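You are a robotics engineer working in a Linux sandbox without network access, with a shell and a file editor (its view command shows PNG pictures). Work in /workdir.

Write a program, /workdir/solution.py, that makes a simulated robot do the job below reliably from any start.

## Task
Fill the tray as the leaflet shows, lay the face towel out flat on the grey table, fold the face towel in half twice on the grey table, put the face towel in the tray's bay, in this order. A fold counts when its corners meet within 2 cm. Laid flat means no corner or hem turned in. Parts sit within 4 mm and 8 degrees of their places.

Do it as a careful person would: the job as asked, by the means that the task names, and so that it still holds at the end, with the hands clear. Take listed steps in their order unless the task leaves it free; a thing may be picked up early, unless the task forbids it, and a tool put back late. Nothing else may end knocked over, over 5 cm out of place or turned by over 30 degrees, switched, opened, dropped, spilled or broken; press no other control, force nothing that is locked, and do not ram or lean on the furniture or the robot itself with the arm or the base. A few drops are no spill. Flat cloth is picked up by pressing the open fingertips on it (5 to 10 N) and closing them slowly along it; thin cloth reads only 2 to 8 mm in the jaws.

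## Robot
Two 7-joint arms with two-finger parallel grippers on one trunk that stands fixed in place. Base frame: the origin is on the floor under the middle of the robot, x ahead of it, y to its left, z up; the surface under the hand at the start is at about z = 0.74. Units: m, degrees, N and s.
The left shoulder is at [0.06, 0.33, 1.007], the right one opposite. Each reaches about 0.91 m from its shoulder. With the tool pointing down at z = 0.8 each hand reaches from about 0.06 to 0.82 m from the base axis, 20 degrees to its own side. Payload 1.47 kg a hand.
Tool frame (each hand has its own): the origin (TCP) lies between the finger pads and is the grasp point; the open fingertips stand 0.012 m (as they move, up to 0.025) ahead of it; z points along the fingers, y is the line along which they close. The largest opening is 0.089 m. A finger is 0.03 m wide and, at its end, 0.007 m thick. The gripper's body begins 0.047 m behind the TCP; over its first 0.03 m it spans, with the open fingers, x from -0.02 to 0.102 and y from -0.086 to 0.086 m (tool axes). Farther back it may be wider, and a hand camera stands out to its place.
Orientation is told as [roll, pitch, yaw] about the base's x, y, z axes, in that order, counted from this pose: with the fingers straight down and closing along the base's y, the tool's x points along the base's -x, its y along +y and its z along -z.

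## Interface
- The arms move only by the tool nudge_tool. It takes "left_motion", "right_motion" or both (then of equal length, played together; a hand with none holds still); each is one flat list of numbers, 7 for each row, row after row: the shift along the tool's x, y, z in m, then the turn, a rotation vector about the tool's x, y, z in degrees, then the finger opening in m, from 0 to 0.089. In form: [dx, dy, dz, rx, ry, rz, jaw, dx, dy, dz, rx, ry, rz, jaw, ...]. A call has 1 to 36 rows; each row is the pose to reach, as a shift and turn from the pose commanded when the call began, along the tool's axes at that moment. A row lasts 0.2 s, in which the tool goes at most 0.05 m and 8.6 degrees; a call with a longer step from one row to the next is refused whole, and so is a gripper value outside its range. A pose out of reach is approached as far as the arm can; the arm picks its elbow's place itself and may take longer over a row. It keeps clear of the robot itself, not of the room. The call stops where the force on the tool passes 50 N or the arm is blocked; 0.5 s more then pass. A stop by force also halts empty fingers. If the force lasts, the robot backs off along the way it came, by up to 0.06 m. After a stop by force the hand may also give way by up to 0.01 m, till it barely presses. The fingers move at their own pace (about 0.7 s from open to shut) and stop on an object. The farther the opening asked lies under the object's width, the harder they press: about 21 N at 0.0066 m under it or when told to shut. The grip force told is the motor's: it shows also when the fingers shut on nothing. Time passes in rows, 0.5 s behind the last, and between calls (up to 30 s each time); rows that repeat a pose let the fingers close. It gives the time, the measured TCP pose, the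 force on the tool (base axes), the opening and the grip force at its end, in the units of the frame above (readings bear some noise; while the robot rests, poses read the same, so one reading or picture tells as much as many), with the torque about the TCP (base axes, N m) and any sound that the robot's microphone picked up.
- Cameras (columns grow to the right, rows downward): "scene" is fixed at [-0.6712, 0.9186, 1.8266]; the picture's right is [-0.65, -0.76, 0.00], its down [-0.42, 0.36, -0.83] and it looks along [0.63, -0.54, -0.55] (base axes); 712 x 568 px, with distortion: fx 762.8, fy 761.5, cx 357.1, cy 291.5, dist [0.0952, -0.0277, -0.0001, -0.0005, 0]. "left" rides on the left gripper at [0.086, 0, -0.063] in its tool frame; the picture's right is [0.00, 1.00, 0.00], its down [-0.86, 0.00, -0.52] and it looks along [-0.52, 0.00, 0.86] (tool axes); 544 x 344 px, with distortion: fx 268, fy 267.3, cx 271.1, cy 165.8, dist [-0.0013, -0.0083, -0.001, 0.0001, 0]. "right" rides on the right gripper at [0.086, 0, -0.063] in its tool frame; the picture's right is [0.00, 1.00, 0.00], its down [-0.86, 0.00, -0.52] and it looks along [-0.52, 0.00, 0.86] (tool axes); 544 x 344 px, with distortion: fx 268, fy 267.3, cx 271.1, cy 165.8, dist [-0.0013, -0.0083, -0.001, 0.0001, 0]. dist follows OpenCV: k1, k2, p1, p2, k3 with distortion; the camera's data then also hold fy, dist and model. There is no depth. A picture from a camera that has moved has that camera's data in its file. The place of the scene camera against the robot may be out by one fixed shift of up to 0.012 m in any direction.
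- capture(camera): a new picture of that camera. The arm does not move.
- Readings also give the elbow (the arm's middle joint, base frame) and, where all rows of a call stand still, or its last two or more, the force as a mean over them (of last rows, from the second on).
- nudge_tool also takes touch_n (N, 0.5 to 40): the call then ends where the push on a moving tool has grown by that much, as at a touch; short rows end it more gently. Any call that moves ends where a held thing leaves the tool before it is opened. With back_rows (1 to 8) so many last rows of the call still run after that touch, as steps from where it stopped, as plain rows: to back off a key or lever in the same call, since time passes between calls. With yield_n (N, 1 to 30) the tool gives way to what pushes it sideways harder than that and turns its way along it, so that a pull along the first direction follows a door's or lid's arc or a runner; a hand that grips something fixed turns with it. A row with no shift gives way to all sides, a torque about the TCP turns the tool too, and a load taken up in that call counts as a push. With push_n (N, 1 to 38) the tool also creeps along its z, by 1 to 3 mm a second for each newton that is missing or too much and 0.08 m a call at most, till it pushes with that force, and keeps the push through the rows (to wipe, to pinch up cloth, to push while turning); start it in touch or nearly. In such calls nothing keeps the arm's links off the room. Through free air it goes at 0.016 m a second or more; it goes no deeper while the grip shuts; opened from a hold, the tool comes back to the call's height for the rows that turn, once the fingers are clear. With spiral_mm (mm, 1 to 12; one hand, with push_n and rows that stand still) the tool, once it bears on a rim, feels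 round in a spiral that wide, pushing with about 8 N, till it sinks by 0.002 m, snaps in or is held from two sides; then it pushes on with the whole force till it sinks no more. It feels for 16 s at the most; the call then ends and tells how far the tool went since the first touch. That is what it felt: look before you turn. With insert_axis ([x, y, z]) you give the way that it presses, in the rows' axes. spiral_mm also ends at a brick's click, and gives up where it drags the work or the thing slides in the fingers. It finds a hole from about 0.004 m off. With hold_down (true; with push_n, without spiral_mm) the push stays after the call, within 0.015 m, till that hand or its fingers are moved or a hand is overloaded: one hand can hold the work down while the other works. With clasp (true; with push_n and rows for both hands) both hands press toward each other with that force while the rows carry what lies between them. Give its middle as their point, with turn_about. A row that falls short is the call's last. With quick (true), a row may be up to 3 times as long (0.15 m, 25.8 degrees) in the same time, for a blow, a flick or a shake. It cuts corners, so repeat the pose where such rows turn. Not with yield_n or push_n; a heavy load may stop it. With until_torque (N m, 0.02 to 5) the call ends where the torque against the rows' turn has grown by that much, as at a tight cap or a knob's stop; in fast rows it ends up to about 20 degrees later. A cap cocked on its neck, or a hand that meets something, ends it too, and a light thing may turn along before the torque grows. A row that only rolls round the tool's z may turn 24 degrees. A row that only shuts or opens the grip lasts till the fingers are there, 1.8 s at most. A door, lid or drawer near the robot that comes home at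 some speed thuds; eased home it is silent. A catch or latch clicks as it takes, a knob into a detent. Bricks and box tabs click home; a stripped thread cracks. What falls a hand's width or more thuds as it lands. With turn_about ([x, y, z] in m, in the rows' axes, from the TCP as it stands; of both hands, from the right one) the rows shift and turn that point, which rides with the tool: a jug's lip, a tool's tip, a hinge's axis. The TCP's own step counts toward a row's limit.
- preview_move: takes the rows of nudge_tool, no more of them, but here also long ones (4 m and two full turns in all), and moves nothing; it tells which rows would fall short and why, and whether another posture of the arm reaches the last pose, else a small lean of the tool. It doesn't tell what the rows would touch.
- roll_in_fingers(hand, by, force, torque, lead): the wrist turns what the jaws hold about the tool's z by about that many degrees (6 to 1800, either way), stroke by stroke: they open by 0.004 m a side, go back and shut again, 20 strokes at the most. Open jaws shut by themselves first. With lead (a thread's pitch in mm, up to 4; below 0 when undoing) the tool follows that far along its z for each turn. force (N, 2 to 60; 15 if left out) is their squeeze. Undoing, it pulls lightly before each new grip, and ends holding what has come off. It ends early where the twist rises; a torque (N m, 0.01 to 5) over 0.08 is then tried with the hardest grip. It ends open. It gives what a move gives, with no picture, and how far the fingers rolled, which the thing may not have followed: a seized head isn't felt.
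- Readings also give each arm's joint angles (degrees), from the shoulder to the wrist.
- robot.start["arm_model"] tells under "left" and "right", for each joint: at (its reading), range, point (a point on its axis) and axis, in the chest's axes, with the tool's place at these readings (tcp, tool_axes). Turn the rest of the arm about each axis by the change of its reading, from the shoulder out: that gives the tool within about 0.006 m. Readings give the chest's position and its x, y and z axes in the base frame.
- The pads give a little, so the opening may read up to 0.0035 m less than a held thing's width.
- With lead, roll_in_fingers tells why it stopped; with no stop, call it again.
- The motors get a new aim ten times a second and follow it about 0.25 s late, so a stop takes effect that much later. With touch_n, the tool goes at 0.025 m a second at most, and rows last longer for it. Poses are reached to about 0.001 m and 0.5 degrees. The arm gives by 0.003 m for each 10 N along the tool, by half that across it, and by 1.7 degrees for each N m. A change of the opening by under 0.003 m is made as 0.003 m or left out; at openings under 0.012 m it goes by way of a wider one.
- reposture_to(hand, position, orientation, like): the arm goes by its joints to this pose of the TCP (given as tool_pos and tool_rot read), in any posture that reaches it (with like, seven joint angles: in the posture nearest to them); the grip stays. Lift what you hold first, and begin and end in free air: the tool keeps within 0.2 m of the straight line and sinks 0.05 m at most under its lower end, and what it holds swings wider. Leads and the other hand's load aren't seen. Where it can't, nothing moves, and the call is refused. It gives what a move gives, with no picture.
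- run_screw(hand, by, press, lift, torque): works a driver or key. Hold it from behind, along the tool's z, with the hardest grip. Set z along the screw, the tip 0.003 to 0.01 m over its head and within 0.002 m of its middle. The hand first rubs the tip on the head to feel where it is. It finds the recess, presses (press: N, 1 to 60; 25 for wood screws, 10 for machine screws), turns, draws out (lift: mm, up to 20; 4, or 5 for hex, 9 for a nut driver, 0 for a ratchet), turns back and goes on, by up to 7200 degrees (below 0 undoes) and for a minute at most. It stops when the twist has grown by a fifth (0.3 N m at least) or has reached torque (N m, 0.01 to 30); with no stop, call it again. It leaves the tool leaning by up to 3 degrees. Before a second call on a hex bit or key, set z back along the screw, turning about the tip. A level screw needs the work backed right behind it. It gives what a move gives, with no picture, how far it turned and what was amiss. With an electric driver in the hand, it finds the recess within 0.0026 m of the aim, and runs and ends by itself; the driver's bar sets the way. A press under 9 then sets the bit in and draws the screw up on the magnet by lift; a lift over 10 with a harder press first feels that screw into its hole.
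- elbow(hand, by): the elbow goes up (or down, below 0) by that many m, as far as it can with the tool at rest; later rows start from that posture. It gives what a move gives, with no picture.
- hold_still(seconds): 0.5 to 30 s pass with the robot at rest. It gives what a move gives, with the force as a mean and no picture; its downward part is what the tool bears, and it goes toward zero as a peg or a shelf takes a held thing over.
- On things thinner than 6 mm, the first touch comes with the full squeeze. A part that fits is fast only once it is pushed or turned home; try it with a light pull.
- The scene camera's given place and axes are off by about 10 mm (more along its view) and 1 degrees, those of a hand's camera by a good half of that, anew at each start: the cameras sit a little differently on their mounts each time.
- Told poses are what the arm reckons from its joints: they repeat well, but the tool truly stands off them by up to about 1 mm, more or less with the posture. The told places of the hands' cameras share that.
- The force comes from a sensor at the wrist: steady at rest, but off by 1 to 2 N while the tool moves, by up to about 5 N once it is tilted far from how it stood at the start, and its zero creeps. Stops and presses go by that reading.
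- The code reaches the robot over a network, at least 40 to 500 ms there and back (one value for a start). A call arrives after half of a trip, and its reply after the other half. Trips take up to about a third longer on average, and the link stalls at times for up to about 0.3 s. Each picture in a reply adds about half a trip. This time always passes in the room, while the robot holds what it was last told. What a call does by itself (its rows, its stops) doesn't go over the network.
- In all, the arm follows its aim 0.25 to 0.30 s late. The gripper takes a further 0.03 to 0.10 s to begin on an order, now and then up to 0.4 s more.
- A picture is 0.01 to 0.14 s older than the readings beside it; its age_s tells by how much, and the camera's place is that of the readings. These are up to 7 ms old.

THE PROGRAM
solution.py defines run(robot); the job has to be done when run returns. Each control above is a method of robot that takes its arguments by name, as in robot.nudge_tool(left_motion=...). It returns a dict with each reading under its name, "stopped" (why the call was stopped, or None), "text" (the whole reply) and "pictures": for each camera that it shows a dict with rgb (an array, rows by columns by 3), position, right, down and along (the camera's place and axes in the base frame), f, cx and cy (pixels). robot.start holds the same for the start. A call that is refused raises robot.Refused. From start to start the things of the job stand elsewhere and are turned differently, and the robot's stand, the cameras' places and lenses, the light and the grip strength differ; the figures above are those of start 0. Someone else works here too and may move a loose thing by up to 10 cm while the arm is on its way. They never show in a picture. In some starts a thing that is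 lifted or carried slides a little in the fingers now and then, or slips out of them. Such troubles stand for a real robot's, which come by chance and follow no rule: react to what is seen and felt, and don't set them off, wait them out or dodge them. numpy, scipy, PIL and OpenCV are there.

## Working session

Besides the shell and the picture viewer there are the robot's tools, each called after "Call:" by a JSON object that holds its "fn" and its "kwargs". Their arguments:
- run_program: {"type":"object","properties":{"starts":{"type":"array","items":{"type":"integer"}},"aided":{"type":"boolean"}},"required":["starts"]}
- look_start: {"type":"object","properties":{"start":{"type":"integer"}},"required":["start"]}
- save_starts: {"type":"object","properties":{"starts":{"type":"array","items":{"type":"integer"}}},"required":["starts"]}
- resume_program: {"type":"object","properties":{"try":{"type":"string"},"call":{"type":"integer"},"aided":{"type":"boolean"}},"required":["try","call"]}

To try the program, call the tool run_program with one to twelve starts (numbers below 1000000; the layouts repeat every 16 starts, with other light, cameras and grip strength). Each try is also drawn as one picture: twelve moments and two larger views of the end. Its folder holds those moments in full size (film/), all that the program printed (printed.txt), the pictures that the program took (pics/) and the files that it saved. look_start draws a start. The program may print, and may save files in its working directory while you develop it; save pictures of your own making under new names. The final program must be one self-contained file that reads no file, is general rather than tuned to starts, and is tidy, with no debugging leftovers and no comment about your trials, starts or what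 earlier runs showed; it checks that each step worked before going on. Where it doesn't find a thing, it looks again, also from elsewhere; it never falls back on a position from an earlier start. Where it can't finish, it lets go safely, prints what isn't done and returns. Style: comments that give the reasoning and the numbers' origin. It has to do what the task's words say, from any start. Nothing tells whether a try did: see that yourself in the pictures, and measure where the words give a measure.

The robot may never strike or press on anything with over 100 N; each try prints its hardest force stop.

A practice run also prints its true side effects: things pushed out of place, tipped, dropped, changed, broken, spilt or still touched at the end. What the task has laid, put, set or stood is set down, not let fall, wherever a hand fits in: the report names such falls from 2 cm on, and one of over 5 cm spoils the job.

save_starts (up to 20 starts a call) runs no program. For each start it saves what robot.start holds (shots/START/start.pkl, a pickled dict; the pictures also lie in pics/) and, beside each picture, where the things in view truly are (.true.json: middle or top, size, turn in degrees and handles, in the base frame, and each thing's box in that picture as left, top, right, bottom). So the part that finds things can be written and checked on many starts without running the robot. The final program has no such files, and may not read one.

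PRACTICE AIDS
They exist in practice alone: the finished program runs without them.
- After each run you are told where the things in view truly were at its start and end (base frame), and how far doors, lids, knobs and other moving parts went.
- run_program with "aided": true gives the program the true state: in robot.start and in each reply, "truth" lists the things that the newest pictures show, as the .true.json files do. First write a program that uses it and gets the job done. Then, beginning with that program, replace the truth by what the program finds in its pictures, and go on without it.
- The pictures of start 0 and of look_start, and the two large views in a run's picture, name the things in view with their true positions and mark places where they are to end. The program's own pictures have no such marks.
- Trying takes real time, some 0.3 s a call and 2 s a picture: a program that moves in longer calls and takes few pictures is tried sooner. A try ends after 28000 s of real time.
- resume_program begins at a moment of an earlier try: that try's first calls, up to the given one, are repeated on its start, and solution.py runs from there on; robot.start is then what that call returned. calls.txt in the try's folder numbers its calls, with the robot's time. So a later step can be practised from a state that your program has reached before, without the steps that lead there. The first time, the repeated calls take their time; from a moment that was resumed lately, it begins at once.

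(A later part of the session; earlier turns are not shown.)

View /workdir/runs/071_start1692/film.png

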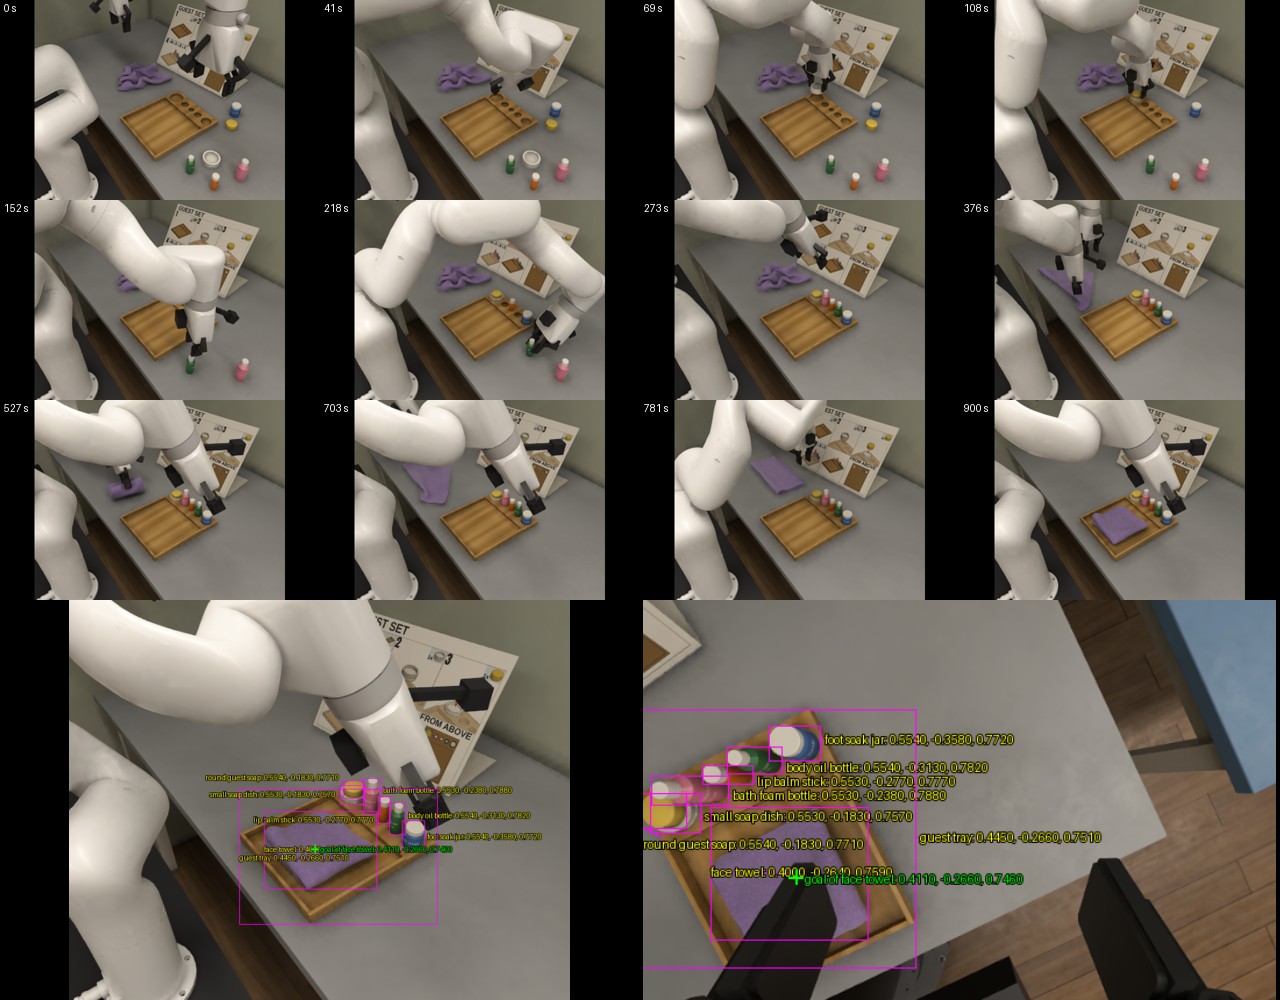

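```bash
cd /workdir; grep -n -i -E "truth|open\(|pickle|\.save|imwrite|imread|debug|todo|trial|earlier run|start [0-9]|seed|#DEV|\blog\(" solution.py | grep -v "np.log"; echo ---; grep -n "print(" solution.py; echo ---; grep -n "#" solution.py | grep -v -- "-----" | cut -c1-170 | sed -n 1,200p
```

```text
---
1112:        print(f"Looking for the {part.name}.")
1309:        print(f"The {part.name} does not stand upright, and is being set up again.")
1344:            print(f"The {part.name} has slipped out of the fingers.")
1363:            print(f"The {part.name} does not go in, and is set down to be taken afresh.")
1396:            print(f"The {part.name} is not seen in its place.")
1547:        print("A hold on the towel has missed or slipped.")
1898:                    print(f"The towel lies untidily {where}, and is laid out afresh.")
1936:        print(f"The hands could not be parked ({reason}).")
1937:    print(report)
---
18:# Geometry. Metres and degrees in the robot's base frame unless said otherwise.
21:TABLE = 0.74                                  # height of the table top, from the job's data
26:FINGERS_DOWN = np.diag([-1.0, 1.0, -1.0])     # the tool's axes at roll = pitch = yaw = 0
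28:CAMERA_AT = np.array([0.086, 0.0, -0.063])    # a hand's camera in its tool frame
29:CAMERA_PITCH = 31.3                           # its view against the fingers: asin(0.52)
31:# A hand's pose, told by the point midway between the fingertips: they touch things first.
169:    for by in sorted(range(-40, 35, 2), key=abs):   # swung farther, the forearm nears the table
180:    single = [(0, 0, 0.089, 0.028), (0, 0, 0.18, 0.046), (0, 0, 0.24, 0.06),     # palm, wrist
201:# Pictures
204:# A tint is (ln red/green, ln blue/green) against the grey of the table, which takes out both
205:# shade and the camera's colour cast. Each stuff has a range of hues (the tint's angle, in
206:# degrees) and of strengths (its length), set round the tint that it shows in the pictures.
208:    "wood": ((-74, -54), (0.25, 0.85)),       # (0.22, -0.45)
209:    "yellow": ((-92, -75), (0.50, 2.00)),     # (0.13, -0.76)
210:    "pink": ((-12, 28), (0.30, 1.20)),        # (0.52, 0.08)
211:    "orange": ((-64, -30), (0.72, 2.50)),     # (0.61, -0.77)
212:    "green": ((-160, -110), (0.35, 1.50)),    # (-0.48, -0.53)
213:    "blue": ((110, 150), (0.28, 1.20)),       # (-0.30, 0.35)
238:        # Exposure and cast change with each picture. The table is the commonest near-grey
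239:        # in it; no cast is stronger than 0.16, and the 2 levels added calm the darkest pixels.
263:        fingers = np.isin(parts, parts[-3]) & (parts > 0)   # they reach in from the lower edge
302:        r2 = np.minimum(x * x + y * y, 2.0)   # the lens model only holds inside the picture
337:        nudge = np.clip((after - before) / curve, -1, 1)   # the top of the parabola through them
343:# Moving
353:        self.shut = {hand: False for hand in HANDS}   # squeezing, whatever the poses' jaw says
430:        for part in np.array_split(np.arange(total), -(-total // 36)):   # 36 rows fit a call
443:        return -0.005 < self.width(hand) - width < 0.003   # the pads give by up to 3.5 mm
471:# The tray, its parts and the leaflet. Their sizes are measured in calibrated pictures.
474:# The tray's own axes: u from its middle toward the row of pockets, v to the left of that.
480:# body: height of the coloured part; top: radius of the flat top; pocket: its v in the tray;
481:# grip: height of the fingertips on the part, such that they stay over the 12 mm deep pocket.
482:# The order is the leaflet's. It also brings each bottle in between lower neighbours.
491:PLAY = 0.001                                  # a pocket's radius over its part's
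493:# The leaflet's face, from the middle of its lower edge: half its width, its lean, its height.
514:WORK_AREA = (np.array([0.15, -0.75]), np.array([1.05, 0.85]))   # what the hands can get at
522:    # The towel may lie in it, and so counts neither for it nor against it.
527:    for yaw in range(-40, 41, 4):             # the pockets face away from the robot
545:        if (eye - corners[k]) @ normal < 0:   # seen from outside, a wall ends at the table
550:    if reach <= 6:                            # farther off, one pocket is taken for another
558:        # The colours to both sides tell the tray's edges from those of things before it.
576:            # What the edges leave open stays near: the mounts err by some 8 mm and 0.6 degrees.
595:        # The share of the line, as far as it is in sight, along which light or colour jump.
620:        # Print and edges are sharp, shadows are soft.
632:    return spot if score > 12 else None       # as if 12 outline points met a line
670:    # Brighter inside than outside nearly all round: 13 of 16 rays.
685:    # A whole part scores 0.8; the edge of a large face of that colour scores under 0.35.
694:    best = (0.68 if part is SOAP else 0.45, None, 0)   # the soap's round face scores up to 0.65
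699:        # A perfect match scores 1.
718:# Seeing the towel
721:SIDE, LAYER = 0.297, 0.006                    # the spread towel's side; the thickness of a layer
723:# A point of the outline that stands out. inward halves its angle; corner, 0 to 1, tells how
724:# much it looks like one of the towel's own corners and not like the end of a fold.
754:    # A hem casts a sharp dark line, 25 mm long at least. Shadows and ripples are as steep in
755:    # a blurred picture, and the weave gives only short marks.
766:        for _ in range(4):                    # each edge is read 4 to 20 mm before the other one
781:        plan = np.nan_to_num(np.fmin.reduce(plans))   # any view that sees past it rules it out
796:        # The weave, freed from shading, for matching the views.
836:            # A corner is square, sharp, straight-sided and one layer high.
867:# What stands where, and moving among it
870:OVER_ALL = TABLE + 0.115                      # 24 mm over the tallest part in its pocket
871:TABLE_ENDS = (-0.445, 0.895)                  # in y, from the tray; a wall follows on the left
880:        self.feet = {}                        # standing part: the middle of its underside
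881:        self.seated = set()                   # parts that are in their places
901:        if self.leaflet:                      # taken as a solid wedge on its 0.193 deep base
944:        # An elbow that has swung out swings on from there, and the left one may meet the wall.
1006:        # From 0.45 up, a picture covers 0.55 of the table's depth and 0.9 of its width.
1022:        # If need be, further looks: behind the tray for the leaflet, before it for the edge.
1030:        self.edge = edge or self.tray.x - TRAY_HALF[0]   # the table reaches at least that far
1043:            if min(counts) > 90:              # of 280 edge points, a picture shows about 200
1105:        places = ([foot] if share > 0.35 else []) + near   # leaning, it keeps some round edge
1134:        if count < 35:                        # one side alone, which gives 30, may match by chance
1145:            if count > 66:                    # two of the four sides give 60 at most
1156:# Filling the tray. The parts stand on the right, so the right hand does it.
1161:    LOOSE = 0.016                             # the jaws pass a part with 8 mm to each side
1162:    ROOMY = 0.015                             # more room round the hand than this gains nothing
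1166:        self.last = None                      # where the part in work was last seen or let go
1213:            cost = 2e-4 * abs(tilt)           # 5 degrees of tilt have to gain 1 mm of room
1257:        # Bare table gives a share of 0.35 at most, a shaded cap 0.6, a level dish or soap 0.95.
1260:            if share > 0.35 and part not in BOTTLES:   # it leans on something
1262:        elif all(span(room.feet[p] - planned.get(p, UP)) < 0.008 for p in room.feet):   # none moved
1277:        # Each way: the yaw against the top, the tilts before and after, the wrist's twists after.
1293:            low = centre + UP * (0.002 + 0.015 * abs(axes[2, 0]))   # a finger's corner is lowest
1298:                    if self.space(hold) > -0.001:   # as deep as the tray lets the fingers go
1316:        self.room.refind_tray(self.HAND)      # the fingers may have pushed it
1329:        if lower() or lower():                # brushing the rim also ends the first descent
1340:        up = hold.axes[2]                     # the part's axis, in the tool's axes
1362:            # It has slid in the fingers, or the tray has been moved: start afresh.
1374:        for _ in range(14):                   # a fall costs up to three rounds
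1413:# Handling the towel
1419:# How a hand takes cloth: the inner finger comes down on it at point, the outer one beside it.
1420:# inward runs from the outer finger to the inner one.
1429:        self.place = np.array([room.edge + 0.2, room.tray.y + 0.33, TABLE])   # where to look first
1446:            if cloth.outline is None:         # look farther along the table, then over the tray
1483:        return self.arms.shut[hand] and self.arms.width(hand) > 0.0012   # cloth reads 2 mm or more
1539:        aloft = end + [0, 0.45 if hand == "left" else 0.2, 0.44]   # the right arm gets no farther
1580:    SLANT = 20.0                              # the fingers point inward, as the cloth pulls them
1605:                # The jaws come to close across the line between the hands, by the least turn.
1621:                # Corners over a side apart are opposite ones, and would hang the others together.
1673:        # The lower hem touches at a height of 0.29. It tucks under unless it trails behind the
1674:        # hands then, as it does in the first half swing (0.45 s) after they start from rest.
1700:        spreads = 2                           # a heap is drawn out first
1707:            if stray < 0.015 and cloth.share < 0.6:   # it lies folded, open at the far left
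1721:# Folding the towel and laying it in
1728:    # The way of a held edge: the share of its travel, and its height over the end. A flatter
1729:    # arc rolls the bend along and drags the lower half; a higher one would lift that half.
1735:        self.met = {}                         # far corner of the stack: the layers' corners there
1736:        self.across = 0.0                     # their span along the closed edge, on the table
1765:        jaw = np.clip(flat[:, 0].min() - self.room.edge + 0.001, 0.03, 0.042)   # less near the edge
1792:        # The held hem falls 10 to 20 mm beyond the fingers. It is set 5 mm to the left, because
1793:        # the second fold pushes it out again: as the inner layer, it has the shorter way round.
1813:        # The held edge falls beyond the fingers: its outer layer by 21 mm, its inner by 30.
1820:        # Leaned for reach, the 30 mm wide finger has a corner on the stack and would drag it.
1840:        # Off the table; into line with the bay; over the wall; down, and upright again.
1861:        # The bends and the layers' thickness add to the halved sides.
1875:                # The drag leaves the corners' span across it as it was, but may roll the bend.
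1876:                # The top and bottom layers are one sheet, 11 mm of which lie in that bend: what
1877:                # the top one has gained, the bottom one, hidden under it, has lost.
1885:        # Each step with the layers that it leaves, their height over the table, and the miss
1886:        # allowed. The span reads some 4 mm too large, which leaves room for the later steps.
1906:# The job
1928:                Filler(room).run()            # the work on the towel may have unseated a part
1931:        except (Unfinished, robot.Refused, ValueError) as reason:   # a fit may have no solution
```

```bash
cd /workdir; cat runs/070_*/printed.txt runs/071_*/printed.txt | sort | uniq -c | sort -rn; for p in "has slipped out" "does not stand upright" "hold on the towel" "untidily" "does not go in"; do echo "$p: $(grep -l "$p" runs/070_*/printed.txt runs/071_*/printed.txt | wc -l) tries"; done; grep -il "thud" runs/070_*/calls.txt runs/071_*/calls.txt
```

```text
     24 The tray is filled and the folded towel lies in its bay.
      8 A hold on the towel has missed or slipped.
      4 The towel lies untidily after the second fold, and is laid out afresh.
      4 Looking for the bath foam.
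      3 The towel lies untidily in the bay, and is laid out afresh.
      3 Looking for the body oil.
      2 The foot soak jar has slipped out of the fingers.
      2 The body oil does not stand upright, and is being set up again.
      2 The bath foam has slipped out of the fingers.
      2 The bath foam does not stand upright, and is being set up again.
      2 Looking for the soap dish.
      2 Looking for the lip balm.
      2 Looking for the foot soak jar.
      1 The towel lies untidily after the first fold, and is laid out afresh.
      1 The lip balm does not go in, and is set down to be taken afresh.
      1 The body oil has slipped out of the fingers.
      1 Looking for the soap.
has slipped out: 4 tries
does not stand upright: 2 tries
hold on the towel: 4 tries
untidily: 8 tries
does not go in: 1 tries
```

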